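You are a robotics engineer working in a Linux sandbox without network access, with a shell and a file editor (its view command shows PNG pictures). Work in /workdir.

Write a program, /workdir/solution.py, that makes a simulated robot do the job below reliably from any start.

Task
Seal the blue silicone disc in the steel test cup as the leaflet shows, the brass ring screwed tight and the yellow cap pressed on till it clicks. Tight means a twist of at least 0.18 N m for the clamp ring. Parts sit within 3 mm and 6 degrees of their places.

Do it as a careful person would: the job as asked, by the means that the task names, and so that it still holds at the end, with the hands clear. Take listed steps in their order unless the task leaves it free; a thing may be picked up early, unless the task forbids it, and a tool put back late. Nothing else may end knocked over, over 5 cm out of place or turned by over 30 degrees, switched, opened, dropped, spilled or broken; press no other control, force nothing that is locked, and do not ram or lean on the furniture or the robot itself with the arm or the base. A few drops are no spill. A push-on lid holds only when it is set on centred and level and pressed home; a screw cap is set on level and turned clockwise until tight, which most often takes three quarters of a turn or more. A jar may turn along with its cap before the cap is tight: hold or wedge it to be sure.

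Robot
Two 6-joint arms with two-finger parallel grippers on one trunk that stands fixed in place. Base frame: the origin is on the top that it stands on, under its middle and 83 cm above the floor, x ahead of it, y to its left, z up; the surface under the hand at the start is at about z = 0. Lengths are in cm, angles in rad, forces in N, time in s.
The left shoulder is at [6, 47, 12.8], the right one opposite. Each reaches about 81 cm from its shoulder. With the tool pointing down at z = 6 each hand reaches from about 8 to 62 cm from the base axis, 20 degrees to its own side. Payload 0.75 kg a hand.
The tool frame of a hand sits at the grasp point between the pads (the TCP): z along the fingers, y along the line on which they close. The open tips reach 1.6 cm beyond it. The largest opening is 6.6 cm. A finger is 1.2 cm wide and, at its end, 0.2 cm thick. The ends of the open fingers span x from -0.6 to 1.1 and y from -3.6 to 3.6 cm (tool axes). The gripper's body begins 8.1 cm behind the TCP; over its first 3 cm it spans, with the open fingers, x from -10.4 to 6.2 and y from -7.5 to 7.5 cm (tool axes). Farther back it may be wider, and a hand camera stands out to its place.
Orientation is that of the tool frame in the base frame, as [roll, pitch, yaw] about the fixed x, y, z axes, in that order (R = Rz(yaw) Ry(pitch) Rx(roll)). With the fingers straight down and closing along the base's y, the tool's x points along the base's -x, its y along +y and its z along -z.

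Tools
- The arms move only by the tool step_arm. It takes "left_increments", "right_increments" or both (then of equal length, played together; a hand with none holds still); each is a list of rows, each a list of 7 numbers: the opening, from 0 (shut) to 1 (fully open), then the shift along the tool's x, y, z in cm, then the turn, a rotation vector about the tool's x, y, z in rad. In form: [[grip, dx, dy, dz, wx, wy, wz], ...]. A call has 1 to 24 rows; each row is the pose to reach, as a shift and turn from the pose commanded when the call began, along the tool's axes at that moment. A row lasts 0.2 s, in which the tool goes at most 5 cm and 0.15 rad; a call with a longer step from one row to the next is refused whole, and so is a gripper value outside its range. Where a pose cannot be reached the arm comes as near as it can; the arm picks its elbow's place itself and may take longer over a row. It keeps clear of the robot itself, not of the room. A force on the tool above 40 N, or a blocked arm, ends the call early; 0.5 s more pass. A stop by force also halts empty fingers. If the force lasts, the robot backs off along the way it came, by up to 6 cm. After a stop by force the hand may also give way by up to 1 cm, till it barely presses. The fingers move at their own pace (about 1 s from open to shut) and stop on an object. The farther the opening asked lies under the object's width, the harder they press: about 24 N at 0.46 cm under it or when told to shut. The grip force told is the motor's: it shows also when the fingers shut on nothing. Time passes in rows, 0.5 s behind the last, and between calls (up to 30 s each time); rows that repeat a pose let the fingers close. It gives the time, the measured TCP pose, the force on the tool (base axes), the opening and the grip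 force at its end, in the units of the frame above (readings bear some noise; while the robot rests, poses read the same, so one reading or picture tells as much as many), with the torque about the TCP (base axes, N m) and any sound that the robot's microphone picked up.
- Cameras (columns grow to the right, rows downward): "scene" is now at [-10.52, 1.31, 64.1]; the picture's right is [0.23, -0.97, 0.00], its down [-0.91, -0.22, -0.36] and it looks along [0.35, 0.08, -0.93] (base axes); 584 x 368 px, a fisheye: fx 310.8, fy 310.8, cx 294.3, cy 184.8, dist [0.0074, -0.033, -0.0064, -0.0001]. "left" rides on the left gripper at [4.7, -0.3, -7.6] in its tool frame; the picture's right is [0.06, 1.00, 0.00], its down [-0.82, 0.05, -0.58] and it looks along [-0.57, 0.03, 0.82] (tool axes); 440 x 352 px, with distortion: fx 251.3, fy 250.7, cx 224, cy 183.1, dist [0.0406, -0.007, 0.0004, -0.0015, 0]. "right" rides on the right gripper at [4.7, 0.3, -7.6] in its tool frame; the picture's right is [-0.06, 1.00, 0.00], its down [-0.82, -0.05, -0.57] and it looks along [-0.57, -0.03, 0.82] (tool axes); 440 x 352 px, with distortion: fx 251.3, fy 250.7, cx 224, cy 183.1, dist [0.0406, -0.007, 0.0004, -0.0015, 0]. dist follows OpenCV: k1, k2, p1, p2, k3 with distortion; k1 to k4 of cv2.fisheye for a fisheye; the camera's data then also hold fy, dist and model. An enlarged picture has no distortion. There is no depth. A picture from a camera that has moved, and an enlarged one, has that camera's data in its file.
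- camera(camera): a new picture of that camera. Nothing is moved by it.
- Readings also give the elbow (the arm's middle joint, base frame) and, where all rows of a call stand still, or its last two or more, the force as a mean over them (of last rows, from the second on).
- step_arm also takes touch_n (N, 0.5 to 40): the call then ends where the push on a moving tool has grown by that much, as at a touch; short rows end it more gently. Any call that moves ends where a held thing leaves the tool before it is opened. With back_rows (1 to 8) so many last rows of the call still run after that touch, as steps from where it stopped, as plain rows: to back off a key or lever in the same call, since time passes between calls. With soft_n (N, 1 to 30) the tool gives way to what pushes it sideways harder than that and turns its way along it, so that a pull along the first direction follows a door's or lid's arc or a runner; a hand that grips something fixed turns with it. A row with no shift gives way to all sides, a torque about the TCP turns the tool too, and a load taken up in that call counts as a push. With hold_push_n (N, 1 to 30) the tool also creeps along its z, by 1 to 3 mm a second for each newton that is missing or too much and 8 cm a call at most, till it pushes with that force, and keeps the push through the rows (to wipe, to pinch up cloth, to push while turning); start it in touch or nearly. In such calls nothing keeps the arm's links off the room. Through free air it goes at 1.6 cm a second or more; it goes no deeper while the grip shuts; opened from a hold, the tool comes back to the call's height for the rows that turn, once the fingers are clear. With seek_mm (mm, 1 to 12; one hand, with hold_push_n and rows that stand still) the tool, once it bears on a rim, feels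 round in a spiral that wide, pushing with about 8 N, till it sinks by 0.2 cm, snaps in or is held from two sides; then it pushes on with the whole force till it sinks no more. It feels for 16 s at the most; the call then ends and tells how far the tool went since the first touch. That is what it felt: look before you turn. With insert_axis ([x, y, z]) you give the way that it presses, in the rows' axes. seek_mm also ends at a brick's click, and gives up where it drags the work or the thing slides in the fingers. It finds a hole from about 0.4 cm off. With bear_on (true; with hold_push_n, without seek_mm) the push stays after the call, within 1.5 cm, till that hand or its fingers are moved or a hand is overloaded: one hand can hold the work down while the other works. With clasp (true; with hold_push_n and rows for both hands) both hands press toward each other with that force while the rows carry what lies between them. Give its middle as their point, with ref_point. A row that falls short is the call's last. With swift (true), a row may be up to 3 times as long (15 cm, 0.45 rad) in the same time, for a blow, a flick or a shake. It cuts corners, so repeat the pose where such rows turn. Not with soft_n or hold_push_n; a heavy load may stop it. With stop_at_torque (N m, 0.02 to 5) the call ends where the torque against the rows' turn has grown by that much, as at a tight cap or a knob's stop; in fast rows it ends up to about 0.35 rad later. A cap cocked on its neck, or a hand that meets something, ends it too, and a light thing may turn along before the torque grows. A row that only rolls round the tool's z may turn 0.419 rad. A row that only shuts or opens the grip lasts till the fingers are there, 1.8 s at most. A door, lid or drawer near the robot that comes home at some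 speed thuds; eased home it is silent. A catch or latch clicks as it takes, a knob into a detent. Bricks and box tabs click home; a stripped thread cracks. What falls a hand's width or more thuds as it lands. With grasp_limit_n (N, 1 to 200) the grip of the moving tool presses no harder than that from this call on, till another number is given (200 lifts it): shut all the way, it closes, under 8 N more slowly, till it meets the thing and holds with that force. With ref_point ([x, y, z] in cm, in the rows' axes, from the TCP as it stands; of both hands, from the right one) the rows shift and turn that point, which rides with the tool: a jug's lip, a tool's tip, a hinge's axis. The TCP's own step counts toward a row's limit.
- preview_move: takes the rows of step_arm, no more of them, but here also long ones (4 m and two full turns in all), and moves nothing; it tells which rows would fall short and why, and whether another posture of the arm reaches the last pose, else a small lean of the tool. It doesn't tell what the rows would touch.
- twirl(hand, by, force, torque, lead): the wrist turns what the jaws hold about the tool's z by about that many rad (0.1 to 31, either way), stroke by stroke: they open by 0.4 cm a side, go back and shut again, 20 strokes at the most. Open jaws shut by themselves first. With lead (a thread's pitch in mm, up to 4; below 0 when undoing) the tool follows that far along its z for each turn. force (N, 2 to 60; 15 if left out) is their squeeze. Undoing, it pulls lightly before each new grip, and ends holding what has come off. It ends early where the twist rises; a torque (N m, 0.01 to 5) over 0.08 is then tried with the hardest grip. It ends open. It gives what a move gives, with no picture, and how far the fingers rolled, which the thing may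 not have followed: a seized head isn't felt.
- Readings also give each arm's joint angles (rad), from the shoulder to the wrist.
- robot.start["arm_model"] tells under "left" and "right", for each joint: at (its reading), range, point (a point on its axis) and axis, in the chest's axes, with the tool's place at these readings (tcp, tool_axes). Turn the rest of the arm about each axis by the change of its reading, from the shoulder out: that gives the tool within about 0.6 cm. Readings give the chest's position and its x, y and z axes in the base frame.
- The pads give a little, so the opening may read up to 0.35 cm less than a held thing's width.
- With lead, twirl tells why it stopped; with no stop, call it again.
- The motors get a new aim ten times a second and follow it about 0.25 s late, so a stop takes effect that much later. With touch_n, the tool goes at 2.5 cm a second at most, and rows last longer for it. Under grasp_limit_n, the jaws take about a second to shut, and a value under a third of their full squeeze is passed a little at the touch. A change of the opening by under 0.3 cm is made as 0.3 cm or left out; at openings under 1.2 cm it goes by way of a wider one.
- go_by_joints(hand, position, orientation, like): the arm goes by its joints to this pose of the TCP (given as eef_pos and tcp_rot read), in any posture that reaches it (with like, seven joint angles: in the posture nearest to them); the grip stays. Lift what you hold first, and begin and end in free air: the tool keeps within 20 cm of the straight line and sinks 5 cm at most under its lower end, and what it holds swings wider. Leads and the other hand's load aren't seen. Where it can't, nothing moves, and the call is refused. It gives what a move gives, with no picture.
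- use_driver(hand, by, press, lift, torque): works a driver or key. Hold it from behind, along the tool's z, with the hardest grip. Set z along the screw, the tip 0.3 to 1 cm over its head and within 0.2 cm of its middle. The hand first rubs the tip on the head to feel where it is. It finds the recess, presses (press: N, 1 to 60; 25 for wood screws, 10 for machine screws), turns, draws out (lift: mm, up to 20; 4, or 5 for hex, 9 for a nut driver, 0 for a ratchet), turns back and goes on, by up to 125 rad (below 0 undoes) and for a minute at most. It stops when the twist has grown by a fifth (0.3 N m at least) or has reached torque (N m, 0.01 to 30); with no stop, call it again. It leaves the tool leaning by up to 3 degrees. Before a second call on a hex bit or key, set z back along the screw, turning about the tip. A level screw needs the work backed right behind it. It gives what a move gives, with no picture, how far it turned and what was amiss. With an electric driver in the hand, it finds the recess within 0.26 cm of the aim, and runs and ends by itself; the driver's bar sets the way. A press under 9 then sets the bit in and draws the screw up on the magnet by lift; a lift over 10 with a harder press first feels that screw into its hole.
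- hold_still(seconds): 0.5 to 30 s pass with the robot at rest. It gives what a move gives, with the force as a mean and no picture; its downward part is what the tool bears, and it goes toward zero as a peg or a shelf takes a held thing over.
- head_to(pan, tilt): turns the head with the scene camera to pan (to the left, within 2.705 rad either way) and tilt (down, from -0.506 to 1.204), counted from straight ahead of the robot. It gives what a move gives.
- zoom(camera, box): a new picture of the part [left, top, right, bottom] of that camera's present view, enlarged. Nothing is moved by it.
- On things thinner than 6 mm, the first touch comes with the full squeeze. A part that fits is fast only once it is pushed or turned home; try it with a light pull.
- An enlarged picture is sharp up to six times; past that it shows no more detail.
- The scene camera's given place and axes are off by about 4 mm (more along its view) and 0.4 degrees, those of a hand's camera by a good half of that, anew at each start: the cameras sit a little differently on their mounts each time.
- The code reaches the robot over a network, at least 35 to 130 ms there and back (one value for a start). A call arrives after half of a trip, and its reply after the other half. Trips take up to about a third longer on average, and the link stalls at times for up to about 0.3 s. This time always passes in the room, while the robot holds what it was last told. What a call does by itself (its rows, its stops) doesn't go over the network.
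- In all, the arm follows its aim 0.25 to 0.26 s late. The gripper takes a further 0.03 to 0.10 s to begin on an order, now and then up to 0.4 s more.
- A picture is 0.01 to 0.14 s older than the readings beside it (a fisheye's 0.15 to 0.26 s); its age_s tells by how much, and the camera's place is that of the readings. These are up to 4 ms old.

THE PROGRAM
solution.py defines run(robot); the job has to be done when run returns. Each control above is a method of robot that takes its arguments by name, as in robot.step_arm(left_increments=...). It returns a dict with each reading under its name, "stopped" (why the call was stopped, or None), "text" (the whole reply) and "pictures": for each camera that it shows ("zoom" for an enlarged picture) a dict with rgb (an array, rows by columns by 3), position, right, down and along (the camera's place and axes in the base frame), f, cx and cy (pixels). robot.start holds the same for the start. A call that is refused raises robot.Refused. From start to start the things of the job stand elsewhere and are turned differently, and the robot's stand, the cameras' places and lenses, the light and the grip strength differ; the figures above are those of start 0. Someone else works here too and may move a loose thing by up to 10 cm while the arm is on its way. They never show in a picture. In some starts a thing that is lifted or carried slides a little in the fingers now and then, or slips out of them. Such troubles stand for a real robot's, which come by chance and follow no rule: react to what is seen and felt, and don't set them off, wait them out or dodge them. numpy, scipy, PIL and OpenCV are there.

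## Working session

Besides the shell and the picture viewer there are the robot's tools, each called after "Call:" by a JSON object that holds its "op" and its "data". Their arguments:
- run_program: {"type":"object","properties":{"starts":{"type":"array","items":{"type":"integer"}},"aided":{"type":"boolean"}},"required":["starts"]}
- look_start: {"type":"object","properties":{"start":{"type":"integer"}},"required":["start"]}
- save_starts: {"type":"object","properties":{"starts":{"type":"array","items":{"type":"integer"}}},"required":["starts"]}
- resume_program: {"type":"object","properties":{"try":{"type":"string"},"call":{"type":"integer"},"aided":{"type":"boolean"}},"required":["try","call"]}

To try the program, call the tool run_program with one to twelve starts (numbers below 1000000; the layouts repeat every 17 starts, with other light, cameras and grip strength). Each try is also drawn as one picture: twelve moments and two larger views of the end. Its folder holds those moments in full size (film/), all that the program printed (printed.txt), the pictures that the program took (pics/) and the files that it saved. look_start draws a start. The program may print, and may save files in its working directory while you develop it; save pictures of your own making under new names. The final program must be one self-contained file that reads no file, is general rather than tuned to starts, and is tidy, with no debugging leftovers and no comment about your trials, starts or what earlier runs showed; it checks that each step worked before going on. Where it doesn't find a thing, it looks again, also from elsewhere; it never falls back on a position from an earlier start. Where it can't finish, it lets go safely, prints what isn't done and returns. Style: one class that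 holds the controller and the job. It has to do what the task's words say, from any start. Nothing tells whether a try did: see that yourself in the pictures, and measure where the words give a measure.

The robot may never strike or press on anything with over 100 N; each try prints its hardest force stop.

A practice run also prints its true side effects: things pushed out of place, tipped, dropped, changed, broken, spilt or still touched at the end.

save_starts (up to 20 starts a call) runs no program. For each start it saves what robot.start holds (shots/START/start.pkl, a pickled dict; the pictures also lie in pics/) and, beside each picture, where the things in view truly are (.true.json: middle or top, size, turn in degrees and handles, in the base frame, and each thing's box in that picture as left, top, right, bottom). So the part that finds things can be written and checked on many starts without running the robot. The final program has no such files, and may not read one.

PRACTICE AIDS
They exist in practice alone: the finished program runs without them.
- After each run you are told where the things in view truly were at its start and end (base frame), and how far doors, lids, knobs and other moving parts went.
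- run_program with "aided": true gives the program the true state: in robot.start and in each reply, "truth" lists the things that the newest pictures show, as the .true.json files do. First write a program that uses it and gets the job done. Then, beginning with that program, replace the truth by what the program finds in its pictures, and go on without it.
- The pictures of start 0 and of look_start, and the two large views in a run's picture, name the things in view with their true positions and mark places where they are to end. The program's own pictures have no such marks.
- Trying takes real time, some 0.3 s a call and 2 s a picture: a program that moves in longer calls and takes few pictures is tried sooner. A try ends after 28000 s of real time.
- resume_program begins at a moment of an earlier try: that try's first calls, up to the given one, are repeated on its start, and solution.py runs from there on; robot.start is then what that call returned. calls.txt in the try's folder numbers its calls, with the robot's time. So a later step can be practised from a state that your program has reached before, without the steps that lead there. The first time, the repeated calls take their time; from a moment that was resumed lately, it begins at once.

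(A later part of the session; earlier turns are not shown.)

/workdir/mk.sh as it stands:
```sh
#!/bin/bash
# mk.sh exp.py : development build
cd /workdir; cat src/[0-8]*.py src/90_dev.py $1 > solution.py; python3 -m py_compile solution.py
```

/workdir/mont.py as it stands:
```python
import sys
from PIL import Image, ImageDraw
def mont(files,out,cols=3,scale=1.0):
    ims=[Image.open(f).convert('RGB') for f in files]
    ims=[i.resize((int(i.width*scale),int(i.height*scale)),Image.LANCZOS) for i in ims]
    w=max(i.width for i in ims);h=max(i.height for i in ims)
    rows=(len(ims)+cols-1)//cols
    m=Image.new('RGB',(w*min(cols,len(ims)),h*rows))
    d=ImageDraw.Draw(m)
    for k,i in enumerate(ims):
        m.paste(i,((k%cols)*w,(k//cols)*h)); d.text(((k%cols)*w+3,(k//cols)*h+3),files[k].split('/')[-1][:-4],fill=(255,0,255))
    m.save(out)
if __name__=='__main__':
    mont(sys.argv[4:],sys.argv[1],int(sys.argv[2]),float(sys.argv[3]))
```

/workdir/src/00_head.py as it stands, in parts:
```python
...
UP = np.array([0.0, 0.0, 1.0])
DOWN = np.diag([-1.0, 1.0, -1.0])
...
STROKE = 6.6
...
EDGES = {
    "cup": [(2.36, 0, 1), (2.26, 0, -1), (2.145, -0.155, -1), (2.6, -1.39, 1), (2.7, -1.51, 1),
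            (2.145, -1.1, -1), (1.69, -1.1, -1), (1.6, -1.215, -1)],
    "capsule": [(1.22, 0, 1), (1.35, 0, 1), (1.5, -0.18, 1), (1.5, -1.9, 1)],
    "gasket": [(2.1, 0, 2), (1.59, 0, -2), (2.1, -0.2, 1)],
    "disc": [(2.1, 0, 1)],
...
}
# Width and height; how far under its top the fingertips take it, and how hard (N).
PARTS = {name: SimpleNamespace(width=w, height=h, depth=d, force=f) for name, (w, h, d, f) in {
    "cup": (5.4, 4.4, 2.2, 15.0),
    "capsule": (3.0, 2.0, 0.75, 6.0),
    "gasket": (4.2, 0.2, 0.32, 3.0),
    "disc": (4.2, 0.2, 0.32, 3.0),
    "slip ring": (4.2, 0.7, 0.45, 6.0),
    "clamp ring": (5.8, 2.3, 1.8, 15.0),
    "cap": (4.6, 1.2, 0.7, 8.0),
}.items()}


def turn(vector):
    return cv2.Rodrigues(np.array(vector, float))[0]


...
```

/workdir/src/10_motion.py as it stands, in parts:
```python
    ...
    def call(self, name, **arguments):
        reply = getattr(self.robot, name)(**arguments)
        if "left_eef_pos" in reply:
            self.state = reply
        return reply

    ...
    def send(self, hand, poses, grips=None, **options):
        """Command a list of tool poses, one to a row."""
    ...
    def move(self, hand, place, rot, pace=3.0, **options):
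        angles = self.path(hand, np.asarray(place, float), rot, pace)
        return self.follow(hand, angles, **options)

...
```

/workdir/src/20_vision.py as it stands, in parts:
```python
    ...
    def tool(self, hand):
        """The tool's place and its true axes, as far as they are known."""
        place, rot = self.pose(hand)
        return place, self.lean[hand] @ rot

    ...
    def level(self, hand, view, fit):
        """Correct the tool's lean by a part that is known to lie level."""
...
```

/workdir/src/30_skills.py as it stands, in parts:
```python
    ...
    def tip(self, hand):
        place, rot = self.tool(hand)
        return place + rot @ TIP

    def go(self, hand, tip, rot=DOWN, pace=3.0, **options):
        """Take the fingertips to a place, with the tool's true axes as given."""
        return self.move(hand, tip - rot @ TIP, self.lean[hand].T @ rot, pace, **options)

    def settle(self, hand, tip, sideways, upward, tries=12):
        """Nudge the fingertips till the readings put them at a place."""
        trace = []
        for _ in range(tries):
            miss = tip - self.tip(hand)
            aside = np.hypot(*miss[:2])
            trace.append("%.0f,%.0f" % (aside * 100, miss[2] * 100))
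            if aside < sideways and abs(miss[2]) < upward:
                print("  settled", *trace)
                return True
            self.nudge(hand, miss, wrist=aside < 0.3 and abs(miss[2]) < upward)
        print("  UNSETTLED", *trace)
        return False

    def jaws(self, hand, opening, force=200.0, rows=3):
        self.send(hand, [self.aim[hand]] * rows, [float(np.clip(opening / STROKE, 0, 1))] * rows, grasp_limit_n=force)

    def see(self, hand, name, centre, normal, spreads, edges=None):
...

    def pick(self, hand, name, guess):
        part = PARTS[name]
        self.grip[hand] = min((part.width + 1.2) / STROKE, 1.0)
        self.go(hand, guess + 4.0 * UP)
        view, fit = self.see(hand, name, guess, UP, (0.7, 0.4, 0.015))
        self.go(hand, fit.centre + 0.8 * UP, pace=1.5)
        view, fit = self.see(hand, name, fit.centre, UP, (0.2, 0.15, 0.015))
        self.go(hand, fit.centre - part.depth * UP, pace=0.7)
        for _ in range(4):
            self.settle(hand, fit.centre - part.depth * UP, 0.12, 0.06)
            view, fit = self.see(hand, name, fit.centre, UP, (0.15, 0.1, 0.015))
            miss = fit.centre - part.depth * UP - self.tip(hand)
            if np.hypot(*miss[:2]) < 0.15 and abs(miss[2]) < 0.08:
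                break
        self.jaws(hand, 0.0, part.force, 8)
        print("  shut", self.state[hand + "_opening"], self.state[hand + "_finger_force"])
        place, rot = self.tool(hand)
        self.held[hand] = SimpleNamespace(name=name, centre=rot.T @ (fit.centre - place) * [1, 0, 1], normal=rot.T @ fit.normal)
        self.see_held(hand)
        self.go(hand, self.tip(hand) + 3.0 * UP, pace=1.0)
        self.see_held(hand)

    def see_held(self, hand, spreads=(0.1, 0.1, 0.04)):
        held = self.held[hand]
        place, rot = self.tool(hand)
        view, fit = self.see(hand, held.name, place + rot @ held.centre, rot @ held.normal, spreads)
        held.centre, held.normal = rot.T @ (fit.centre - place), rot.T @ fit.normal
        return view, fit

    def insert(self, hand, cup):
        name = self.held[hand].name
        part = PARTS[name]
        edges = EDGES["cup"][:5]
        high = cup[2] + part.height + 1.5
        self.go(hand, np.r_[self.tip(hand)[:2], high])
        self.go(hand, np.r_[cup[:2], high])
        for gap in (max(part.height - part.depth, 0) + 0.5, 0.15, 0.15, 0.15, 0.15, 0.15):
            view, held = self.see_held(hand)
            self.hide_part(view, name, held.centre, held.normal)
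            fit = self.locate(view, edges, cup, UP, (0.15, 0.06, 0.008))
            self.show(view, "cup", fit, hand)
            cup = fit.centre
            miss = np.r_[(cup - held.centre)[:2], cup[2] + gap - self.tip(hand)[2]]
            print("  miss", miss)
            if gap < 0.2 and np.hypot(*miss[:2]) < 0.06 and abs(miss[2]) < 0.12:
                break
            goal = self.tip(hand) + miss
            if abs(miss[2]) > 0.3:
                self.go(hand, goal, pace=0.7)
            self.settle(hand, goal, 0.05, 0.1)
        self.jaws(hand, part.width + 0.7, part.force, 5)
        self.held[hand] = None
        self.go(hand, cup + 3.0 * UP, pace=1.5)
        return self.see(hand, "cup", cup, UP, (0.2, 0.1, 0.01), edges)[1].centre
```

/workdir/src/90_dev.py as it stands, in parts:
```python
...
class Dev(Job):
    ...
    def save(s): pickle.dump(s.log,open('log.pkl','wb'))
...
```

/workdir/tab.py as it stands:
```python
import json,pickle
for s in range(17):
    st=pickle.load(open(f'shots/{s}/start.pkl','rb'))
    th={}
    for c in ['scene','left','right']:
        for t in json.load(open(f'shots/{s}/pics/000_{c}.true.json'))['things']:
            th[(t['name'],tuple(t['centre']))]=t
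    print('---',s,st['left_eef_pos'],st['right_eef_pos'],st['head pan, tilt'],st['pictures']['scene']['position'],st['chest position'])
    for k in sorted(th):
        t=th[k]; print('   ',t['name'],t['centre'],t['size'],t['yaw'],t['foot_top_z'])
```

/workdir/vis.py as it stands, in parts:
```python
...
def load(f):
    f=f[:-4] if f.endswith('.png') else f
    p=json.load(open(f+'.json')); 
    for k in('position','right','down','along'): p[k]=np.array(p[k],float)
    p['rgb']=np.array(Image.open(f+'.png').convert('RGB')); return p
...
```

```bash
cd /workdir; python3 mont.py /tmp/m.png 3 0.7 $(ls runs/026_start12/pics/*zoom*.png | tail -3) $(ls runs/026_start13/pics/*zoom*.png | tail -3); python3 tab.py | cut -c1-220
```

```text
--- 0 [28.8, -0.11, 21.78] [26.03, -40.38, 35.17] [0.234, 1.201] [-10.52   1.31  64.1 ] [0.0, -0.01, 12.79]
    clamp ring [38.6, -27.2, 1.2] [5.8, 5.8, 2.3] -127.0 [0.0, 2.3]
    desiccant capsule [29.5, 14.4, 1.8] [3.0, 3.0, 2.0] -78.0 [0.8, 2.8]
    dust cap [11.1, 6.5, 0.6] [4.6, 4.6, 1.2] -108.0 [0.0, 1.2]
    flat gasket [22.2, 12.9, 1.7] [4.2, 4.2, 0.2] -78.0 [1.6, 1.8]
    flat gasket [31.1, 6.6, 1.7] [4.2, 4.2, 0.2] -78.0 [1.6, 1.8]
    leaflet [65.9, -7.6, 13.3] [42.0, 19.3, 26.5] -106.0 [0.0, 26.5]
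    parts board [24.6, -18.3, 0.9] [17.0, 17.0, 1.8] -89.0 [0.0, 1.8]
    parts board [25.9, 9.6, 0.9] [17.0, 17.0, 1.8] -78.0 [0.0, 1.8]
    parts board [27.0, -42.5, 0.4] [11.0, 19.0, 0.8] -90.0 [0.0, 0.8]
    sealed button tin [23.5, -42.5, 1.7] [4.8, 4.8, 1.7] -97.0 [0.8, 2.5]
    sealed pad case [32.2, -42.5, 1.6] [5.4, 5.4, 1.6] -86.0 [0.8, 2.4]
    silicone disc [23.8, 5.1, 1.7] [4.2, 4.2, 0.2] -78.0 [1.6, 1.8]
    slip ring [21.6, -14.4, 2.0] [4.2, 4.2, 0.7] -89.0 [1.6, 2.3]
    table sign [54.0, 28.0, 5.5] [20.0, 9.0, 11.0] -174.0 [0.0, 11.0]
    test cup [2.5, -23.5, 2.2] [5.4, 5.4, 4.4] -140.0 [0.0, 4.4]
--- 1 [32.07, 14.95, 24.53] [33.44, -11.05, 25.41] [0.138, 1.0] [-9.03  0.96 65.37] [0.01, -0.0, 12.8]
    clamp ring [27.8, -20.3, 2.0] [5.8, 5.8, 2.3] -98.0 [0.8, 3.1]
    desiccant capsule [30.1, 24.3, 1.8] [3.0, 3.0, 2.0] -97.0 [0.8, 2.8]
    dust cap [14.8, -29.0, 1.0] [4.6, 4.6, 1.2] -149.0 [-0.2, 2.2]
    flat gasket [22.6, 25.2, 1.7] [4.2, 4.2, 0.2] -97.0 [1.6, 1.8]
    flat gasket [29.1, 16.4, 1.7] [4.2, 4.2, 0.2] -97.0 [1.6, 1.8]
    leaflet [67.3, -6.1, 13.3] [42.0, 19.3, 26.5] -102.0 [0.0, 26.5]
    parts board [24.0, -19.9, 0.9] [17.0, 17.0, 1.8] -97.0 [0.0, 1.8]
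    parts board [25.1, 20.9, 0.9] [17.0, 17.0, 1.8] -97.0 [0.0, 1.8]
    parts board [27.0, -42.5, 0.4] [11.0, 19.0, 0.8] -90.0 [0.0, 0.8]
    sealed button tin [23.5, -42.5, 1.7] [4.8, 4.8, 1.7] -97.0 [0.8, 2.5]
    sealed pad case [32.2, -42.5, 1.6] [5.4, 5.4, 1.6] -86.0 [0.8, 2.4]
    silicone disc [21.6, 17.3, 1.7] [4.2, 4.2, 0.2] -97.0 [1.6, 1.8]
    slip ring [21.5, -15.6, 2.0] [4.2, 4.2, 0.7] -97.0 [1.6, 2.3]
    table sign [54.0, 28.0, 5.5] [20.0, 9.0, 11.0] -174.0 [0.0, 11.0]
    test cup [22.9, -5.2, 2.2] [5.4, 5.4, 4.4] -177.0 [0.0, 4.4]
    wiring chart [65.0, 42.7, 17.6] [42.0, 15.5, 35.2] 180.0 [0.0, 35.2]
--- 2 [30.85, 17.33, 26.25] [26.92, -10.35, 27.21] [-0.391, 1.201] [-10.79  -2.15  64.1 ] [-0.01, -0.01, 12.8]
    clamp ring [27.7, -30.7, 1.8] [5.8, 5.8, 2.3] 91.0 [0.0, 3.6]
    desiccant capsule [31.2, 24.9, 1.8] [3.0, 3.0, 2.0] -103.0 [0.8, 2.8]
    dust cap [8.0, -9.7, 0.6] [4.6, 4.6, 1.2] -115.0 [0.0, 1.2]
    flat gasket [23.9, 26.6, 1.7] [4.2, 4.2, 0.2] -103.0 [1.6, 1.8]
    flat gasket [29.4, 17.1, 1.7] [4.2, 4.2, 0.2] -103.0 [1.6, 1.8]
    parts board [22.9, -21.0, 0.9] [17.0, 17.0, 1.8] -98.0 [0.0, 1.8]
    parts board [25.9, 22.0, 0.9] [17.0, 17.0, 1.8] -103.0 [0.0, 1.8]
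    parts board [27.0, -42.5, 0.4] [11.0, 19.0, 0.8] -90.0 [0.0, 0.8]
    sealed button tin [23.5, -42.5, 1.7] [4.8, 4.8, 1.7] -97.0 [0.8, 2.5]
    sealed pad case [32.2, -42.5, 1.6] [5.4, 5.4, 1.6] -86.0 [0.8, 2.4]
    silicone disc [22.1, 18.8, 1.7] [4.2, 4.2, 0.2] -103.0 [1.6, 1.8]
    slip ring [20.5, -16.6, 2.0] [4.2, 4.2, 0.7] -98.0 [1.6, 2.3]
    table sign [54.0, 28.0, 5.5] [20.0, 9.0, 11.0] -174.0 [0.0, 11.0]
    test cup [22.3, -0.8, 2.2] [5.4, 5.4, 4.4] -104.0 [0.0, 4.4]
    wiring chart [65.0, 42.8, 17.6] [42.0, 15.5, 35.2] -180.0 [0.0, 35.2]
--- 3 [35.9, 21.38, 21.95] [33.76, -9.81, 21.85] [0.173, 1.037] [-9.3   1.17 65.12] [-0.01, -0.02, 12.8]
    clamp ring [29.6, -29.9, 1.6] [5.8, 5.8, 2.3] 29.0 [-0.2, 3.3]
    desiccant capsule [30.0, 17.7, 1.8] [3.0, 3.0, 2.0] -88.0 [0.8, 2.8]
    dust cap [10.3, 2.2, 0.6] [4.6, 4.6, 1.2] -56.0 [0.0, 1.2]
    flat gasket [22.5, 17.5, 1.7] [4.2, 4.2, 0.2] -88.0 [1.6, 1.8]
    flat gasket [30.2, 9.7, 1.7] [4.2, 4.2, 0.2] -88.0 [1.6, 1.8]
    leaflet [71.8, -11.6, 13.3] [42.0, 19.3, 26.5] -104.0 [0.0, 26.5]
    parts board [20.2, -20.4, 0.9] [17.0, 17.0, 1.8] -100.0 [0.0, 1.8]
    parts board [25.6, 13.6, 0.9] [17.0, 17.0, 1.8] -88.0 [0.0, 1.8]
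    parts board [27.0, -42.5, 0.4] [11.0, 19.0, 0.8] -90.0 [0.0, 0.8]
    sealed button tin [23.5, -42.5, 1.7] [4.8, 4.8, 1.7] -97.0 [0.8, 2.5]
    sealed pad case [32.2, -42.5, 1.6] [5.4, 5.4, 1.6] -86.0 [0.8, 2.4]
    silicone disc [22.7, 9.5, 1.7] [4.2, 4.2, 0.2] -88.0 [1.6, 1.8]
    slip ring [18.0, -15.9, 2.0] [4.2, 4.2, 0.7] -100.0 [1.6, 2.3]
    table sign [54.0, 28.0, 5.5] [20.0, 9.0, 11.0] -174.0 [0.0, 11.0]
    test cup [11.7, 12.3, 2.2] [5.4, 5.4, 4.4] -98.0 [0.0, 4.4]
    wiring chart [65.0, 42.7, 17.6] [42.0, 15.5, 35.2] 180.0 [0.0, 35.2]
--- 4 [33.62, 24.81, 22.06] [34.39, -7.41, 21.83] [0.229, 0.92] [-8.68  1.71 65.96] [0.0, -0.0, 12.82]
    clamp ring [39.9, -28.8, 1.2] [5.8, 5.8, 2.3] 58.0 [0.0, 2.3]
    desiccant capsule [28.3, 28.8, 1.8] [3.0, 3.0, 2.0] -68.0 [0.8, 2.8]
    dust cap [15.0, 2.3, 0.6] [4.6, 4.6, 1.2] 91.0 [0.0, 1.2]
    flat gasket [21.4, 26.1, 1.7] [4.2, 4.2, 0.2] -68.0 [1.6, 1.8]
    flat gasket [31.3, 21.4, 1.7] [4.2, 4.2, 0.2] -68.0 [1.6, 1.8]
    leaflet [67.1, -8.5, 13.3] [42.0, 19.3, 26.5] -104.0 [0.0, 26.5]
    parts board [17.2, -18.7, 0.9] [17.0, 17.0, 1.8] -99.0 [0.0, 1.8]
    parts board [25.6, 23.5, 0.9] [17.0, 17.0, 1.8] -68.0 [0.0, 1.8]
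    parts board [35.0, 60.5, 0.8] [13.0, 7.0, 1.6] 180.0 [0.0, 1.6]
    rubber strip [35.0, 60.0, 1.9] [10.0, 2.0, 0.6] 180.0 [1.6, 2.2]
    sealed pad case [32.2, -42.5, 1.6] [5.4, 5.4, 1.6] -86.0 [0.8, 2.4]
    silicone disc [24.3, 18.6, 1.7] [4.2, 4.2, 0.2] -68.0 [1.6, 1.8]
    slip ring [14.8, -14.3, 2.0] [4.2, 4.2, 0.7] -99.0 [1.6, 2.3]
    table sign [54.0, 28.0, 5.5] [20.0, 9.0, 11.0] -174.0 [0.0, 11.0]
    test cup [24.9, 4.6, 2.2] [5.4, 5.4, 4.4] -5.0 [0.0, 4.4]
    wiring chart [65.0, 42.7, 17.6] [42.0, 15.5, 35.2] 180.0 [0.0, 35.2]
--- 5 [34.43, 23.67, 22.02] [34.24, -8.01, 21.82] [0.379, 1.199] [-10.75   2.09  64.11] [-0.0, 0.01, 12.78]
    clamp ring [29.5, -29.3, 1.6] [5.8, 5.8, 2.3] 22.0 [-0.2, 3.3]
    desiccant capsule [28.4, 25.8, 1.8] [3.0, 3.0, 2.0] -78.0 [0.8, 2.8]
    dust cap [13.7, -24.9, 1.1] [4.6, 4.6, 1.2] 28.0 [-0.2, 2.3]
    flat gasket [21.1, 24.3, 1.7] [4.2, 4.2, 0.2] -78.0 [1.6, 1.8]
    flat gasket [30.1, 18.0, 1.7] [4.2, 4.2, 0.2] -78.0 [1.6, 1.8]
    parts board [23.1, -18.9, 0.9] [17.0, 17.0, 1.8] -123.0 [0.0, 1.8]
    parts board [24.9, 21.0, 0.9] [17.0, 17.0, 1.8] -78.0 [0.0, 1.8]
    parts board [27.0, -42.5, 0.4] [11.0, 19.0, 0.8] -90.0 [0.0, 0.8]
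    rubber strip [35.0, 60.0, 1.9] [10.0, 2.0, 0.6] 180.0 [1.6, 2.2]
    sealed button tin [23.5, -42.5, 1.7] [4.8, 4.8, 1.7] -97.0 [0.8, 2.5]
    sealed pad case [32.2, -42.5, 1.6] [5.4, 5.4, 1.6] -86.0 [0.8, 2.4]
    silicone disc [22.8, 16.4, 1.7] [4.2, 4.2, 0.2] -78.0 [1.6, 1.8]
    slip ring [22.8, -13.9, 2.0] [4.2, 4.2, 0.7] -123.0 [1.6, 2.3]
    table sign [54.0, 28.0, 5.5] [20.0, 9.0, 11.0] -174.0 [0.0, 11.0]
    test cup [17.4, 2.8, 2.2] [5.4, 5.4, 4.4] -23.0 [0.0, 4.4]
    wiring chart [65.0, 42.7, 17.6] [42.0, 15.5, 35.2] 180.0 [0.0, 35.2]
--- 6 [31.85, 15.32, 21.95] [33.41, -10.9, 21.85] [-0.49, 0.717] [-8.49 -4.01 67.58] [-0.0, 0.02, 12.81]
    clamp ring [33.3, -25.2, 1.2] [5.8, 5.8, 2.3] -86.0 [0.0, 2.3]
    desiccant capsule [30.0, 21.3, 1.8] [3.0, 3.0, 2.0] -77.0 [0.8, 2.8]
    dust cap [13.5, -26.2, 1.4] [4.6, 4.6, 1.2] -4.0 [0.8, 2.0]
    flat gasket [22.7, 19.6, 1.7] [4.2, 4.2, 0.2] -77.0 [1.6, 1.8]
    flat gasket [31.8, 13.6, 1.7] [4.2, 4.2, 0.2] -77.0 [1.6, 1.8]
    leaflet [73.7, -2.9, 13.3] [42.0, 19.3, 26.5] -97.0 [0.0, 26.5]
    parts board [19.7, -18.3, 0.9] [17.0, 17.0, 1.8] -90.0 [0.0, 1.8]
    parts board [26.5, 16.4, 0.9] [17.0, 17.0, 1.8] -77.0 [0.0, 1.8]
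    parts board [27.0, -42.5, 0.4] [11.0, 19.0, 0.8] -90.0 [0.0, 0.8]
    sealed button tin [23.5, -42.5, 1.7] [4.8, 4.8, 1.7] -97.0 [0.8, 2.5]
    sealed pad case [32.2, -42.5, 1.6] [5.4, 5.4, 1.6] -86.0 [0.8, 2.4]
    silicone disc [24.5, 11.9, 1.7] [4.2, 4.2, 0.2] -77.0 [1.6, 1.8]
    slip ring [16.7, -14.3, 2.0] [4.2, 4.2, 0.7] -90.0 [1.6, 2.3]
    table sign [54.0, 28.0, 5.5] [20.0, 9.0, 11.0] -174.0 [0.0, 11.0]
    test cup [21.6, -0.3, 2.2] [5.4, 5.4, 4.4] 150.0 [0.0, 4.4]
    wiring chart [65.0, 42.7, 17.6] [42.0, 15.5, 35.2] 180.0 [0.0, 35.2]
--- 7 [27.37, 9.27, 27.59] [32.19, -14.19, 21.9] [-0.447, 1.201] [-10.92  -2.43  64.1 ] [0.01, 0.0, 12.79]
    clamp ring [36.7, -20.9, 1.2] [5.8, 5.8, 2.3] -99.0 [0.0, 2.3]
    desiccant capsule [30.5, 18.8, 1.8] [3.0, 3.0, 2.0] -114.0 [0.8, 2.8]
    dust cap [11.3, -30.6, 0.6] [4.6, 4.6, 1.2] -172.0 [0.0, 1.2]
    flat gasket [23.6, 22.0, 1.7] [4.2, 4.2, 0.2] -114.0 [1.6, 1.8]
    flat gasket [27.1, 11.6, 1.7] [4.2, 4.2, 0.2] -114.0 [1.6, 1.8]
    leaflet [65.0, -11.3, 13.3] [42.0, 19.3, 26.5] -106.0 [0.0, 26.5]
    parts board [22.8, -21.6, 0.9] [17.0, 17.0, 1.8] -90.0 [0.0, 1.8]
    parts board [24.7, 17.1, 0.9] [17.0, 17.0, 1.8] -114.0 [0.0, 1.8]
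    parts board [27.0, -42.5, 0.4] [11.0, 19.0, 0.8] -90.0 [0.0, 0.8]
    sealed button tin [23.5, -42.5, 1.7] [4.8, 4.8, 1.7] -97.0 [0.8, 2.5]
    sealed pad case [32.2, -42.5, 1.6] [5.4, 5.4, 1.6] -86.0 [0.8, 2.4]
    silicone disc [20.3, 14.7, 1.7] [4.2, 4.2, 0.2] -114.0 [1.6, 1.8]
    slip ring [19.8, -17.6, 2.0] [4.2, 4.2, 0.7] -90.0 [1.6, 2.3]
    table sign [54.0, 28.0, 5.5] [20.0, 9.0, 11.0] -174.0 [0.0, 11.0]
    test cup [24.4, -5.4, 2.2] [5.4, 5.4, 4.4] -154.0 [0.0, 4.4]
--- 8 [39.53, 31.72, 22.04] [33.82, -9.44, 21.82] [0.157, 1.121] [-9.85  0.99 64.58] [0.0, 0.0, 12.79]
    clamp ring [40.5, -21.3, 1.2] [5.8, 5.8, 2.3] 25.0 [0.0, 2.3]
    desiccant capsule [28.5, 26.5, 1.8] [3.0, 3.0, 2.0] -82.0 [0.8, 2.8]
    dust cap [25.9, -7.1, 0.6] [4.6, 4.6, 1.2] 59.0 [0.0, 1.2]
    flat gasket [21.1, 25.4, 1.7] [4.2, 4.2, 0.2] -82.0 [1.6, 1.8]
    flat gasket [29.7, 18.6, 1.7] [4.2, 4.2, 0.2] -82.0 [1.6, 1.8]
    parts board [19.9, -21.1, 0.9] [17.0, 17.0, 1.8] -113.0 [0.0, 1.8]
    parts board [24.6, 21.9, 0.9] [17.0, 17.0, 1.8] -82.0 [0.0, 1.8]
    parts board [35.0, 60.5, 0.8] [13.0, 7.0, 1.6] 180.0 [0.0, 1.6]
    rubber strip [35.0, 60.0, 1.9] [10.0, 2.0, 0.6] 180.0 [1.6, 2.2]
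    sealed pad case [32.2, -42.5, 1.6] [5.4, 5.4, 1.6] -86.0 [0.8, 2.4]
    silicone disc [22.2, 17.5, 1.7] [4.2, 4.2, 0.2] -82.0 [1.6, 1.8]
    slip ring [18.6, -16.2, 2.0] [4.2, 4.2, 0.7] -113.0 [1.6, 2.3]
    strip fixture [54.0, 58.8, 3.7] [19.0, 12.0, 7.4] 180.0 [0.0, 7.4]
    table sign [54.0, 28.0, 5.5] [20.0, 9.0, 11.0] -174.0 [0.0, 11.0]
    test cup [21.3, 4.2, 2.2] [5.4, 5.4, 4.4] -59.0 [0.0, 4.4]
    wiring chart [65.0, 42.7, 17.6] [42.0, 15.5, 35.2] 180.0 [0.0, 35.2]
--- 9 [29.91, 18.99, 25.8] [34.87, -4.22, 21.77] [0.209, 1.201] [-10.48   1.18  64.11] [-0.01, 0.02, 12.78]
    clamp ring [31.3, -31.3, 1.2] [5.8, 5.8, 2.3] 92.0 [0.0, 2.3]
    desiccant capsule [28.6, 27.6, 1.8] [3.0, 3.0, 2.0] -74.0 [0.8, 2.8]
    dust cap [16.4, -26.5, 1.1] [4.6, 4.6, 1.2] 0.0 [-0.2, 2.3]
    flat gasket [21.4, 25.5, 1.7] [4.2, 4.2, 0.2] -74.0 [1.6, 1.8]
    flat gasket [30.8, 19.9, 1.7] [4.2, 4.2, 0.2] -74.0 [1.6, 1.8]
    leaflet [71.9, -6.6, 13.3] [42.0, 19.3, 26.5] -80.0 [0.0, 26.5]
    parts board [25.4, 22.5, 0.9] [17.0, 17.0, 1.8] -74.0 [0.0, 1.8]
    parts board [25.6, -18.4, 0.9] [17.0, 17.0, 1.8] -90.0 [0.0, 1.8]
    sealed pad case [32.2, -42.5, 1.6] [5.4, 5.4, 1.6] -86.0 [0.8, 2.4]
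    silicone disc [23.6, 17.8, 1.7] [4.2, 4.2, 0.2] -74.0 [1.6, 1.8]
    slip ring [22.6, -14.4, 2.0] [4.2, 4.2, 0.7] -90.0 [1.6, 2.3]
    table sign [54.0, 28.0, 5.5] [20.0, 9.0, 11.0] -174.0 [0.0, 11.0]
    test cup [17.8, 4.2, 2.2] [5.4, 5.4, 4.4] -4.0 [0.0, 4.4]
--- 10 [31.73, 15.61, 21.96] [33.12, -12.1, 26.23] [0.328, 0.794] [-8.26  2.64 66.95] [-0.01, -0.0, 12.79]
    clamp ring [34.5, -23.4, 1.6] [5.8, 5.8, 2.3] 24.0 [-0.2, 3.4]
    desiccant capsule [30.9, 22.3, 1.8] [3.0, 3.0, 2.0] -103.0 [0.8, 2.8]
    dust cap [17.6, 3.1, 0.6] [4.6, 4.6, 1.2] -174.0 [0.0, 1.2]
    flat gasket [23.6, 24.0, 1.7] [4.2, 4.2, 0.2] -103.0 [1.6, 1.8]
    flat gasket [29.1, 14.5, 1.7] [4.2, 4.2, 0.2] -103.0 [1.6, 1.8]
    parts board [24.3, -21.1, 0.9] [17.0, 17.0, 1.8] -100.0 [0.0, 1.8]
    parts board [25.6, 19.4, 0.9] [17.0, 17.0, 1.8] -103.0 [0.0, 1.8]
    parts board [27.0, -42.5, 0.4] [11.0, 19.0, 0.8] -90.0 [0.0, 0.8]
    sealed button tin [23.5, -42.5, 1.7] [4.8, 4.8, 1.7] -97.0 [0.8, 2.5]
    sealed pad case [32.2, -42.5, 1.6] [5.4, 5.4, 1.6] -86.0 [0.8, 2.4]
    silicone disc [21.8, 16.2, 1.7] [4.2, 4.2, 0.2] -103.0 [1.6, 1.8]
    slip ring [22.0, -16.6, 2.0] [4.2, 4.2, 0.7] -100.0 [1.6, 2.3]
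    table sign [54.0, 28.0, 5.5] [20.0, 9.0, 11.0] -174.0 [0.0, 11.0]
    test cup [19.1, -6.9, 2.2] [5.4, 5.4, 4.4] 177.0 [0.0, 4.4]
    wiring chart [65.0, 42.7, 17.6] [42.0, 15.5, 35.2] 180.0 [0.0, 35.2]
--- 11 [32.74, 13.35, 24.3] [31.59, -15.6, 21.98] [-0.648, 1.201] [-11.41  -3.47  63.8 ] [-0.01, -0.02, 12.81]
    clamp ring [36.4, -24.4, 1.6] [5.8, 5.8, 2.3] -46.0 [-0.2, 3.5]
    desiccant capsule [30.8, 11.6, 1.8] [3.0, 3.0, 2.0] -109.0 [0.8, 2.8]
    dust cap [24.8, -27.2, 1.4] [4.6, 4.6, 1.2] -176.0 [0.8, 2.0]
    flat gasket [23.7, 14.0, 1.7] [4.2, 4.2, 0.2] -109.0 [1.6, 1.8]
    flat gasket [28.2, 4.0, 1.7] [4.2, 4.2, 0.2] -109.0 [1.6, 1.8]
    leaflet [69.3, -10.8, 13.3] [42.0, 19.3, 26.5] -107.0 [0.0, 26.5]
    parts board [25.2, 9.3, 0.9] [17.0, 17.0, 1.8] -109.0 [0.0, 1.8]
    parts board [25.4, -19.4, 0.9] [17.0, 17.0, 1.8] -81.0 [0.0, 1.8]
    parts board [27.0, -42.5, 0.4] [11.0, 19.0, 0.8] -90.0 [0.0, 0.8]
    sealed button tin [23.5, -42.5, 1.7] [4.8, 4.8, 1.7] -97.0 [0.8, 2.5]
    sealed pad case [32.2, -42.5, 1.6] [5.4, 5.4, 1.6] -86.0 [0.8, 2.4]
    silicone disc [21.1, 6.5, 1.7] [4.2, 4.2, 0.2] -109.0 [1.6, 1.8]
    slip ring [21.9, -15.9, 2.0] [4.2, 4.2, 0.7] -81.0 [1.6, 2.3]
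    table sign [54.0, 28.0, 5.5] [20.0, 9.0, 11.0] -174.0 [0.0, 11.0]
    test cup [9.7, 1.7, 2.2] [5.4, 5.4, 4.4] 92.0 [0.0, 4.4]
--- 12 [32.82, 12.96, 24.18] [32.75, -12.94, 24.01] [-0.065, 1.201] [-10.38  -0.36  64.1 ] [-0.01, -0.01, 12.8]
    clamp ring [27.9, -27.3, 1.8] [5.8, 5.8, 2.3] -119.0 [-0.1, 3.7]
    desiccant capsule [30.9, 19.7, 1.8] [3.0, 3.0, 2.0] -89.0 [0.8, 2.8]
    dust cap [18.7, -3.8, 0.6] [4.6, 4.6, 1.2] -39.0 [0.0, 1.2]
    flat gasket [23.4, 19.7, 1.7] [4.2, 4.2, 0.2] -89.0 [1.6, 1.8]
    flat gasket [30.9, 11.7, 1.7] [4.2, 4.2, 0.2] -89.0 [1.6, 1.8]
    leaflet [70.4, -1.5, 13.3] [42.0, 19.3, 26.5] -92.0 [0.0, 26.5]
    parts board [19.9, -21.3, 0.9] [17.0, 17.0, 1.8] -106.0 [0.0, 1.8]
    parts board [26.4, 15.7, 0.9] [17.0, 17.0, 1.8] -89.0 [0.0, 1.8]
    parts board [27.0, -42.5, 0.4] [11.0, 19.0, 0.8] -90.0 [0.0, 0.8]
    sealed button tin [23.5, -42.5, 1.7] [4.8, 4.8, 1.7] -97.0 [0.8, 2.5]
    sealed pad case [32.2, -42.5, 1.6] [5.4, 5.4, 1.6] -86.0 [0.8, 2.4]
    silicone disc [23.4, 11.7, 1.7] [4.2, 4.2, 0.2] -89.0 [1.6, 1.8]
    slip ring [18.1, -16.6, 2.0] [4.2, 4.2, 0.7] -106.0 [1.6, 2.3]
    table sign [54.0, 28.0, 5.5] [20.0, 9.0, 11.0] -174.0 [0.0, 11.0]
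    test cup [26.6, -2.7, 2.2] [5.4, 5.4, 4.4] -9.0 [0.0, 4.4]
--- 13 [33.47, 10.97, 21.86] [32.14, -14.33, 21.96] [-0.511, 1.201] [-11.09  -2.75  64.1 ] [-0.0, 0.0, 12.79]
    clamp ring [28.9, -32.0, 1.2] [5.8, 5.8, 2.3] -61.0 [0.0, 2.3]
    desiccant capsule [31.0, 20.4, 1.8] [3.0, 3.0, 2.0] -94.0 [0.8, 2.8]
    dust cap [9.1, -29.7, 0.6] [4.6, 4.6, 1.2] -138.0 [0.0, 1.2]
    flat gasket [23.5, 21.0, 1.7] [4.2, 4.2, 0.2] -94.0 [1.6, 1.8]
    flat gasket [30.4, 12.4, 1.7] [4.2, 4.2, 0.2] -94.0 [1.6, 1.8]
    leaflet [70.4, -8.0, 13.3] [42.0, 19.3, 26.5] -103.0 [0.0, 26.5]
    parts board [26.1, -18.3, 0.9] [17.0, 17.0, 1.8] -95.0 [0.0, 1.8]
    parts board [26.2, 16.7, 0.9] [17.0, 17.0, 1.8] -94.0 [0.0, 1.8]
    parts board [27.0, -42.5, 0.4] [11.0, 19.0, 0.8] -90.0 [0.0, 0.8]
    sealed button tin [23.5, -42.5, 1.7] [4.8, 4.8, 1.7] -97.0 [0.8, 2.5]
    sealed pad case [32.2, -42.5, 1.6] [5.4, 5.4, 1.6] -86.0 [0.8, 2.4]
    silicone disc [23.0, 13.0, 1.7] [4.2, 4.2, 0.2] -94.0 [1.6, 1.8]
    slip ring [23.5, -14.0, 2.0] [4.2, 4.2, 0.7] -95.0 [1.6, 2.3]
    table sign [54.0, 28.0, 5.5] [20.0, 9.0, 11.0] -174.0 [0.0, 11.0]
    test cup [20.8, 0.0, 2.2] [5.4, 5.4, 4.4] 59.0 [0.0, 4.4]
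--- 14 [40.89, 36.58, 26.41] [28.76, -0.49, 21.75] [-0.049, 1.201] [-10.37  -0.27  64.1 ] [-0.0, 0.0, 12.8]
    clamp ring [32.4, -19.9, 1.8] [5.8, 5.8, 2.3] 57.0 [-0.3, 3.8]
    desiccant capsule [27.3, 28.1, 1.8] [3.0, 3.0, 2.0] -76.0 [0.8, 2.8]
    dust cap [21.8, -4.4, 0.6] [4.6, 4.6, 1.2] -175.0 [0.0, 1.2]
    flat gasket [20.0, 26.2, 1.7] [4.2, 4.2, 0.2] -76.0 [1.6, 1.8]
    flat gasket [29.2, 20.3, 1.7] [4.2, 4.2, 0.2] -76.0 [1.6, 1.8]
    parts board [22.5, -18.7, 0.9] [17.0, 17.0, 1.8] -79.0 [0.0, 1.8]
    parts board [23.9, 23.1, 0.9] [17.0, 17.0, 1.8] -76.0 [0.0, 1.8]
    parts board [35.0, 60.5, 0.8] [13.0, 7.0, 1.6] 180.0 [0.0, 1.6]
    rubber strip [35.0, 60.0, 1.9] [10.0, 2.0, 0.6] 180.0 [1.6, 2.2]
    silicone disc [22.0, 18.5, 1.7] [4.2, 4.2, 0.2] -76.0 [1.6, 1.8]
    slip ring [18.8, -15.4, 2.0] [4.2, 4.2, 0.7] -79.0 [1.6, 2.3]
    strip fixture [54.0, 58.8, 3.7] [19.0, 12.0, 7.4] 180.0 [0.0, 7.4]
    table sign [54.0, 28.0, 5.5] [20.0, 9.0, 11.0] -174.0 [0.0, 11.0]
    test cup [9.0, 6.2, 2.2] [5.4, 5.4, 4.4] 96.0 [0.0, 4.4]
    wiring chart [65.9, 42.5, 17.6] [42.0, 15.5, 35.2] -179.0 [0.0, 35.2]
--- 15 [35.18, 22.5, 22.0] [33.96, -9.02, 21.87] [-0.34, 1.201] [-10.69  -1.88  64.1 ] [0.0, -0.02, 12.8]
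    clamp ring [39.8, -26.2, 1.2] [5.8, 5.8, 2.3] 115.0 [0.0, 2.3]
    desiccant capsule [29.1, 24.7, 1.8] [3.0, 3.0, 2.0] -95.0 [0.8, 2.8]
    dust cap [8.4, -22.5, 0.6] [4.6, 4.6, 1.2] 176.0 [0.0, 1.2]
    flat gasket [21.6, 25.3, 1.7] [4.2, 4.2, 0.2] -95.0 [1.6, 1.8]
    flat gasket [28.3, 16.7, 1.7] [4.2, 4.2, 0.2] -95.0 [1.6, 1.8]
    leaflet [68.3, -11.6, 13.3] [42.0, 19.3, 26.5] -94.0 [0.0, 26.5]
    parts board [22.8, -18.3, 0.9] [17.0, 17.0, 1.8] -84.0 [0.0, 1.8]
    parts board [24.2, 21.1, 0.9] [17.0, 17.0, 1.8] -95.0 [0.0, 1.8]
    parts board [27.0, -42.5, 0.4] [11.0, 19.0, 0.8] -90.0 [0.0, 0.8]
    sealed button tin [23.5, -42.5, 1.7] [4.8, 4.8, 1.7] -97.0 [0.8, 2.5]
    sealed pad case [32.2, -42.5, 1.6] [5.4, 5.4, 1.6] -86.0 [0.8, 2.4]
    silicone disc [20.9, 17.4, 1.7] [4.2, 4.2, 0.2] -95.0 [1.6, 1.8]
    slip ring [19.4, -14.6, 2.0] [4.2, 4.2, 0.7] -84.0 [1.6, 2.3]
    table sign [54.0, 28.0, 5.5] [20.0, 9.0, 11.0] -174.0 [0.0, 11.0]
    test cup [14.2, 6.0, 2.2] [5.4, 5.4, 4.4] -95.0 [0.0, 4.4]
    wiring chart [65.0, 42.7, 17.6] [42.0, 15.5, 35.2] 180.0 [0.0, 35.2]
--- 16 [31.27, 16.53, 28.02] [27.58, -8.13, 26.17] [-0.482, 1.201] [-11.01  -2.61  64.11] [-0.0, -0.01, 12.8]
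    clamp ring [40.7, -24.4, 1.2] [5.8, 5.8, 2.3] -131.0 [0.0, 2.3]
    desiccant capsule [29.1, 22.8, 1.8] [3.0, 3.0, 2.0] -104.0 [0.8, 2.8]
    dust cap [15.0, 0.8, 0.6] [4.6, 4.6, 1.2] -89.0 [0.0, 1.2]
    flat gasket [21.8, 24.6, 1.7] [4.2, 4.2, 0.2] -104.0 [1.6, 1.8]
    flat gasket [27.1, 15.0, 1.7] [4.2, 4.2, 0.2] -104.0 [1.6, 1.8]
    leaflet [68.5, -3.6, 13.3] [42.0, 19.3, 26.5] -98.0 [0.0, 26.5]
    parts board [23.7, 20.0, 0.9] [17.0, 17.0, 1.8] -104.0 [0.0, 1.8]
    parts board [26.1, -20.1, 0.9] [17.0, 17.0, 1.8] -101.0 [0.0, 1.8]
    parts board [27.0, -42.5, 0.4] [11.0, 19.0, 0.8] -90.0 [0.0, 0.8]
    sealed button tin [23.5, -42.5, 1.7] [4.8, 4.8, 1.7] -97.0 [0.8, 2.5]
    sealed pad case [32.2, -42.5, 1.6] [5.4, 5.4, 1.6] -86.0 [0.8, 2.4]
    silicone disc [19.8, 16.9, 1.7] [4.2, 4.2, 0.2] -104.0 [1.6, 1.8]
    slip ring [23.9, -15.6, 2.0] [4.2, 4.2, 0.7] -101.0 [1.6, 2.3]
    table sign [54.0, 28.0, 5.5] [20.0, 9.0, 11.0] -174.0 [0.0, 11.0]
    test cup [25.5, -4.1, 2.2] [5.4, 5.4, 4.4] -111.0 [0.0, 4.4]
```

View /tmp/m.png

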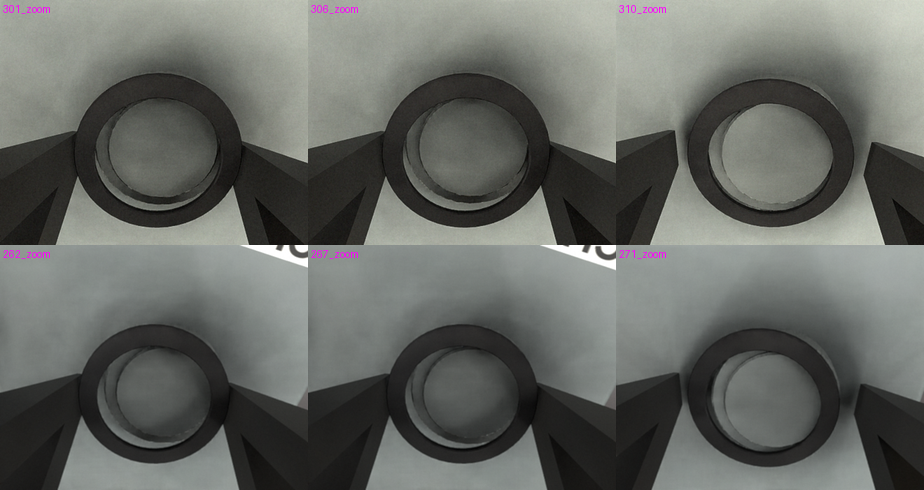

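```bash
cd /workdir; python3 - <<'E'
import pickle,numpy as np
np.set_printoptions(precision=3,suppress=True)
s=pickle.load(open('shots/0/start.pkl','rb'))
m=s['arm_model']['right']
for k in m: print(k,np.array(m[k]).tolist())
print([k for k in s])
E
cat off.py; cat base.py | head -40
```

```text
at [0.3194, -0.39148, 0.0, 1.53816, 0.0007, 2.01044, 0.31992]
range [[-3.05433, 3.05433], [-1.81514, 1.22173], [0.0, 0.0], [0.03491, 3.10669], [-3.05433, 3.05433], [-1.8326, 2.19911], [-3.05433, 3.05433]]
point [[6.0, -47.0, -4.8], [6.0, -47.0, 0.0], [6.0, -47.0, 0.0], [0.36, -48.87, 30.01], [17.66, -43.14, 38.24], [26.32, -40.28, 42.35], [26.16, -40.33, 31.88]]
axis [[0.0, 0.0, 1.0], [-0.314, 0.9494, 0.0], [0.0, 0.0, 0.0], [-0.314, 0.9494, 0.0], [0.8653, 0.2861, 0.4116], [-0.3142, 0.9494, 0.0006], [-0.0148, -0.0043, -0.9999]]
slides [False, False, False, False, False, False, False]
tcp [26.03, -40.37, 22.38]
tool_axes [[-0.9999, 0.0012, 0.014], [0.0011, 1.0, -0.0043], [-0.014, -0.0043, -0.9999]]
['stopped', 'text', 'time', 'left_eef_pos', 'left_tcp_rot', 'left_force', 'left_wrist_torque', 'left_opening', 'left_finger_force', 'left_joint angles', 'left_elbow', 'right_eef_pos', 'right_tcp_rot', 'right_force', 'right_wrist_torque', 'right_opening', 'right_finger_force', 'right_joint angles', 'right_elbow', 'chest position', 'chest axes', 'head pan, tilt', 'pictures', 'arm_model']
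import sys,glob,json,pickle,numpy as np,cv2
from PIL import Image
import vis
src=''.join(open(f).read() for f in sorted(glob.glob('/workdir/src/[0-8]*.py')))
exec(compile(src,'src','exec'))
J=Job.__new__(Job)
def view(f):
    p=vis.load(f); v=J.prepare(p,p['position'],vis.axes(p)); v.raw=p['rgb']; return v
def draw(v,edges,c,n,S=2,col=(255,0,0),im=None):
    if im is None: im=cv2.resize(v.raw,None,fx=S,fy=S,interpolation=cv2.INTER_CUBIC)
    P,_=J.rims(edges,v,c,n)
    for u,w in project(v,c+P@tilt_to(n).T): cv2.circle(im,(int((u+.5)*S),int((w+.5)*S)),1,col,-1)
    return im
def sheet(ims,out='pics/a.png',cols=4):
    h=max(i.shape[0] for i in ims);w=max(i.shape[1] for i in ims); m=np.zeros((h*((len(ims)+cols-1)//cols),w*min(cols,len(ims)),3),np.uint8)
    for k,i in enumerate(ims): m[k//cols*h:k//cols*h+i.shape[0],k%cols*w:k%cols*w+i.shape[1]]=i
    Image.fromarray(m).save(out)
np.set_printoptions(suppress=True,precision=3,linewidth=200)
import numpy as np, cv2, pickle
from scipy.spatial.transform import Rotation as Rot
DOWN=np.diag([-1.,1,-1])
def Rz(a): return Rot.from_rotvec([0,0,a]).as_matrix()
def proj(p,P):
    d=np.array(P)-p['position']; v=np.array([d@p['right'],d@p['down'],d@p['along']])
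    if p.get('model')=='fisheye':
        th=np.arctan2(np.hypot(v[0],v[1]),v[2]); k=p['dist']
        td=th*(1+k[0]*th**2+k[1]*th**4+k[2]*th**6+k[3]*th**8); n=np.hypot(v[0],v[1])
        return p['cx']+p['f']*td*v[0]/n,p['cy']+p['fy']*td*v[1]/n
    return p['cx']+p['f']*v[0]/v[2],p['cy']+p['f']*v[1]/v[2]
class B:
    def __init__(s,robot):
        s.robot=robot; s.r=robot.start; s.log=[]; s.grip={'left':1.,'right':1.}
        s.cmd={h:s.pose(h) for h in s.grip}; s.n=0
        s.truth={}; s.note(s.r,'start',{})
    def note(s,r,name,kw):
        s.r=r if 'left_eef_pos' in r else s.r
        for t in r.get('truth',[]) or []:
            s.truth[t['name']]=t
        s.log.append(dict(n=s.n,name=name,kw=kw,cmd=dict(s.cmd),r={k:v for k,v in r.items() if k!='pictures'},pics={c:{k:v for k,v in p.items() if k!='rgb'} for c,p in r.get('pictures',{}).items()}))
    def call(s,name,**kw):
        r=getattr(s.robot,name)(**kw); s.n+=1; s.note(r,name,kw); return r
    def pose(s,h):
        return np.array(s.r[h+'_eef_pos'],float),Rot.from_euler('xyz',s.r[h+'_tcp_rot']).as_matrix()
    def rel(s,h,dp,dw=(0,0,0),grip=None,step=3.,hold=0,**kw):
        """shift dp and turn dw in base axes of the commanded pose"""
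        if grip is not None: s.grip[h]=grip
        dp=np.array(dp,float);dw=np.array(dw,float)
        n=max(1,int(np.ceil(max(np.linalg.norm(dp)/step,np.linalg.norm(dw)/0.14))))
        while n>0:
            m=min(n,24-hold); p,R=s.cmd[h]
            rows=[[s.grip[h],*(R.T@dp*i/n),*(R.T@dw*i/n)] for i in range(1,m+1)]
            if m==n: rows+=[rows[-1]]*hold
            s.cmd[h]=(p+dp*m/n,Rot.from_rotvec(dw*m/n).as_matrix()@R)
            r=s.call('step_arm',**{h+'_increments':[[float(x) for x in w] for w in rows]},**kw)
            if r['stopped']: print('stopped',r['stopped']); s.cmd[h]=s.pose(h); break
            dp=dp*(1-m/n);dw=dw*(1-m/n); n-=m
        return r
    def to(s,h,p,R=DOWN,**kw):
```

```bash
cd /workdir; python3 - <<'E'
s=open('src/00_head.py').read()
a=s.index('# Width and height; how far'); b=s.index('def turn(vector)')
s=s[:a]+'''# Width and height; how far under its top the fingertips take it, and how hard (N).
PARTS = {name: SimpleNamespace(width=w, height=h, depth=d, force=f) for name, (w, h, d, f) in {
    "cup": (5.4, 4.4, 2.6, 20.0),
    "capsule": (3.0, 2.0, 0.75, 6.0),
    "gasket": (4.2, 0.2, 0.42, 0.95),
    "disc": (4.2, 0.2, 0.36, 3.0),
    "slip ring": (4.2, 0.7, 0.6, 3.0),
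    "clamp ring": (5.8, 2.3, 2.0, 15.0),
    "cap": (4.6, 1.2, 0.7, 8.0),
}.items()}


'''+s[b:]
open('src/00_head.py','w').write(s)
s=open('src/30_skills.py').read()
a=s.index('    def pick('); b=s.index('    def see_held')
s=s[:a]+'''    def squeeze(self, hand):
        """The grip force, as a mean of several readings."""
        return np.mean([self.send(hand, [self.aim[hand]])[hand + "_finger_force"] for _ in range(3)])

    def straddle(self, hand, name, centre, rot, back=0.0):
        """Bring the open fingers round a part, by what the hand's camera sees of it."""
        offset = rot @ [back, 0.0, PARTS[name].depth]
        self.go(hand, centre + offset, rot, pace=0.7)
        for _ in range(4):
            self.settle(hand, centre + offset, 0.08, 0.06)
            view, fit = self.see(hand, name, centre, -rot[:, 2], (0.15, 0.1, 0.015))
            centre = fit.centre
            miss = rot.T @ (centre + offset - self.tip(hand))
            if abs(miss[0]) < 0.15 and abs(miss[1]) < 0.1 and abs(miss[2]) < 0.08:
                break
        return fit

    def pick(self, hand, name, guess, back=0.0):
        part = PARTS[name]
        self.grip[hand] = min((part.width + 1.2) / STROKE, 1.0)
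        self.go(hand, guess + 4.0 * UP)
        view, fit = self.see(hand, name, guess, UP, (0.7, 0.4, 0.015))
        self.go(hand, fit.centre + 0.8 * UP, pace=1.5)
        view, fit = self.see(hand, name, fit.centre, UP, (0.2, 0.15, 0.015))
        for k in range(9):
            rot = turn(np.radians((k * 8.4 + 11.25) % 22.5 - 11.25) * UP) @ DOWN
            fit = self.straddle(hand, name, fit.centre, rot, back)
            if part.force < 1:
                self.jaws(hand, part.width + 0.6, rows=1)
                self.jaws(hand, part.width - 0.02, rows=2)
                force = self.squeeze(hand)
                print("  pinch", k, self.state[hand + "_opening"], force)
                if not 0.3 < force < part.force:
                    self.jaws(hand, part.width + 1.0, rows=1)
                    continue
            else:
                self.jaws(hand, 0.0, part.force, 8)
                print("  shut", self.state[hand + "_opening"], self.state[hand + "_finger_force"])
            place, axes = self.tool(hand)
            before = axes.T @ (fit.centre - place) * [1, 0, 1]
            self.held[hand] = SimpleNamespace(name=name, centre=before, normal=axes.T @ fit.normal)
            self.go(hand, self.tip(hand) + 0.4 * UP, rot, pace=0.5)
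            self.see_held(hand, (0.1, 0.2, 0.03))
            if self.held[hand].centre[2] - before[2] < 0.12:
                break
            self.held[hand] = None
            self.jaws(hand, part.width + 1.0, rows=2)
        self.go(hand, self.tip(hand) + 3.0 * UP, rot, pace=1.0)
        self.see_held(hand)
        return rot

'''+s[b:]
s=s.replace("def insert(self, hand, cup):","def insert(self, hand, cup):")
s=s.replace("self.jaws(hand, part.width + 0.7, part.force, 5)","self.jaws(hand, part.width + 0.7, 200.0, 3)")
s=s.replace('''                print("  settled", *trace)\n''','')
open('src/30_skills.py','w').write(s)
E
cat > p1.py <<'E'
def run(robot):
    j=Dev(robot)
    j.call('head_to',pan=0,tilt=1.2)
    j.move('right',[22,-36,25],DOWN); j.move('left',[22,34,25],DOWN)
    T=j.call('camera',camera='scene')['truth']
    top=lambda n,k=0:[np.r_[t['centre'][:2],t['foot_top_z'][1]] for t in T if t['name']==n][k]
    for h,todo in(('left',(('capsule',top('desiccant capsule')),('gasket',top('flat gasket')),('disc',top('silicone disc')),('gasket',top('flat gasket',1)))),('right',(('slip ring',top('slip ring')),))):
        T=j.call('camera',camera='scene')['truth']; cup=top('test cup')
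        j.go(h,cup+8*UP); j.go(h,cup+4*UP)
        v,f=j.see(h,'cup',cup,UP,(.8,.4,.05),EDGES['cup'][:5]); j.level(h,v,f)
        j.go(h,f.centre+3*UP)
        v,f=j.see(h,'cup',f.centre,UP,(.3,.2,.015),EDGES['cup'][:5]); j.level(h,v,f); off=f.centre-cup; cup=f.centre
        for name,g in todo:
            j.go(h,np.r_[g[:2],8]); j.pick(h,name,g+off); cup=j.insert(h,cup)
            print('TRUTH',[(t['name'],t['centre'],t['tilt']) for t in j.log[-1]['r']['truth']])
        j.go(h,cup+8*UP); j.move(h,[22,34 if h=='left' else -36,25],DOWN)
    j.save()
E
./mk.sh p1.py
```

```text
(no output)
```

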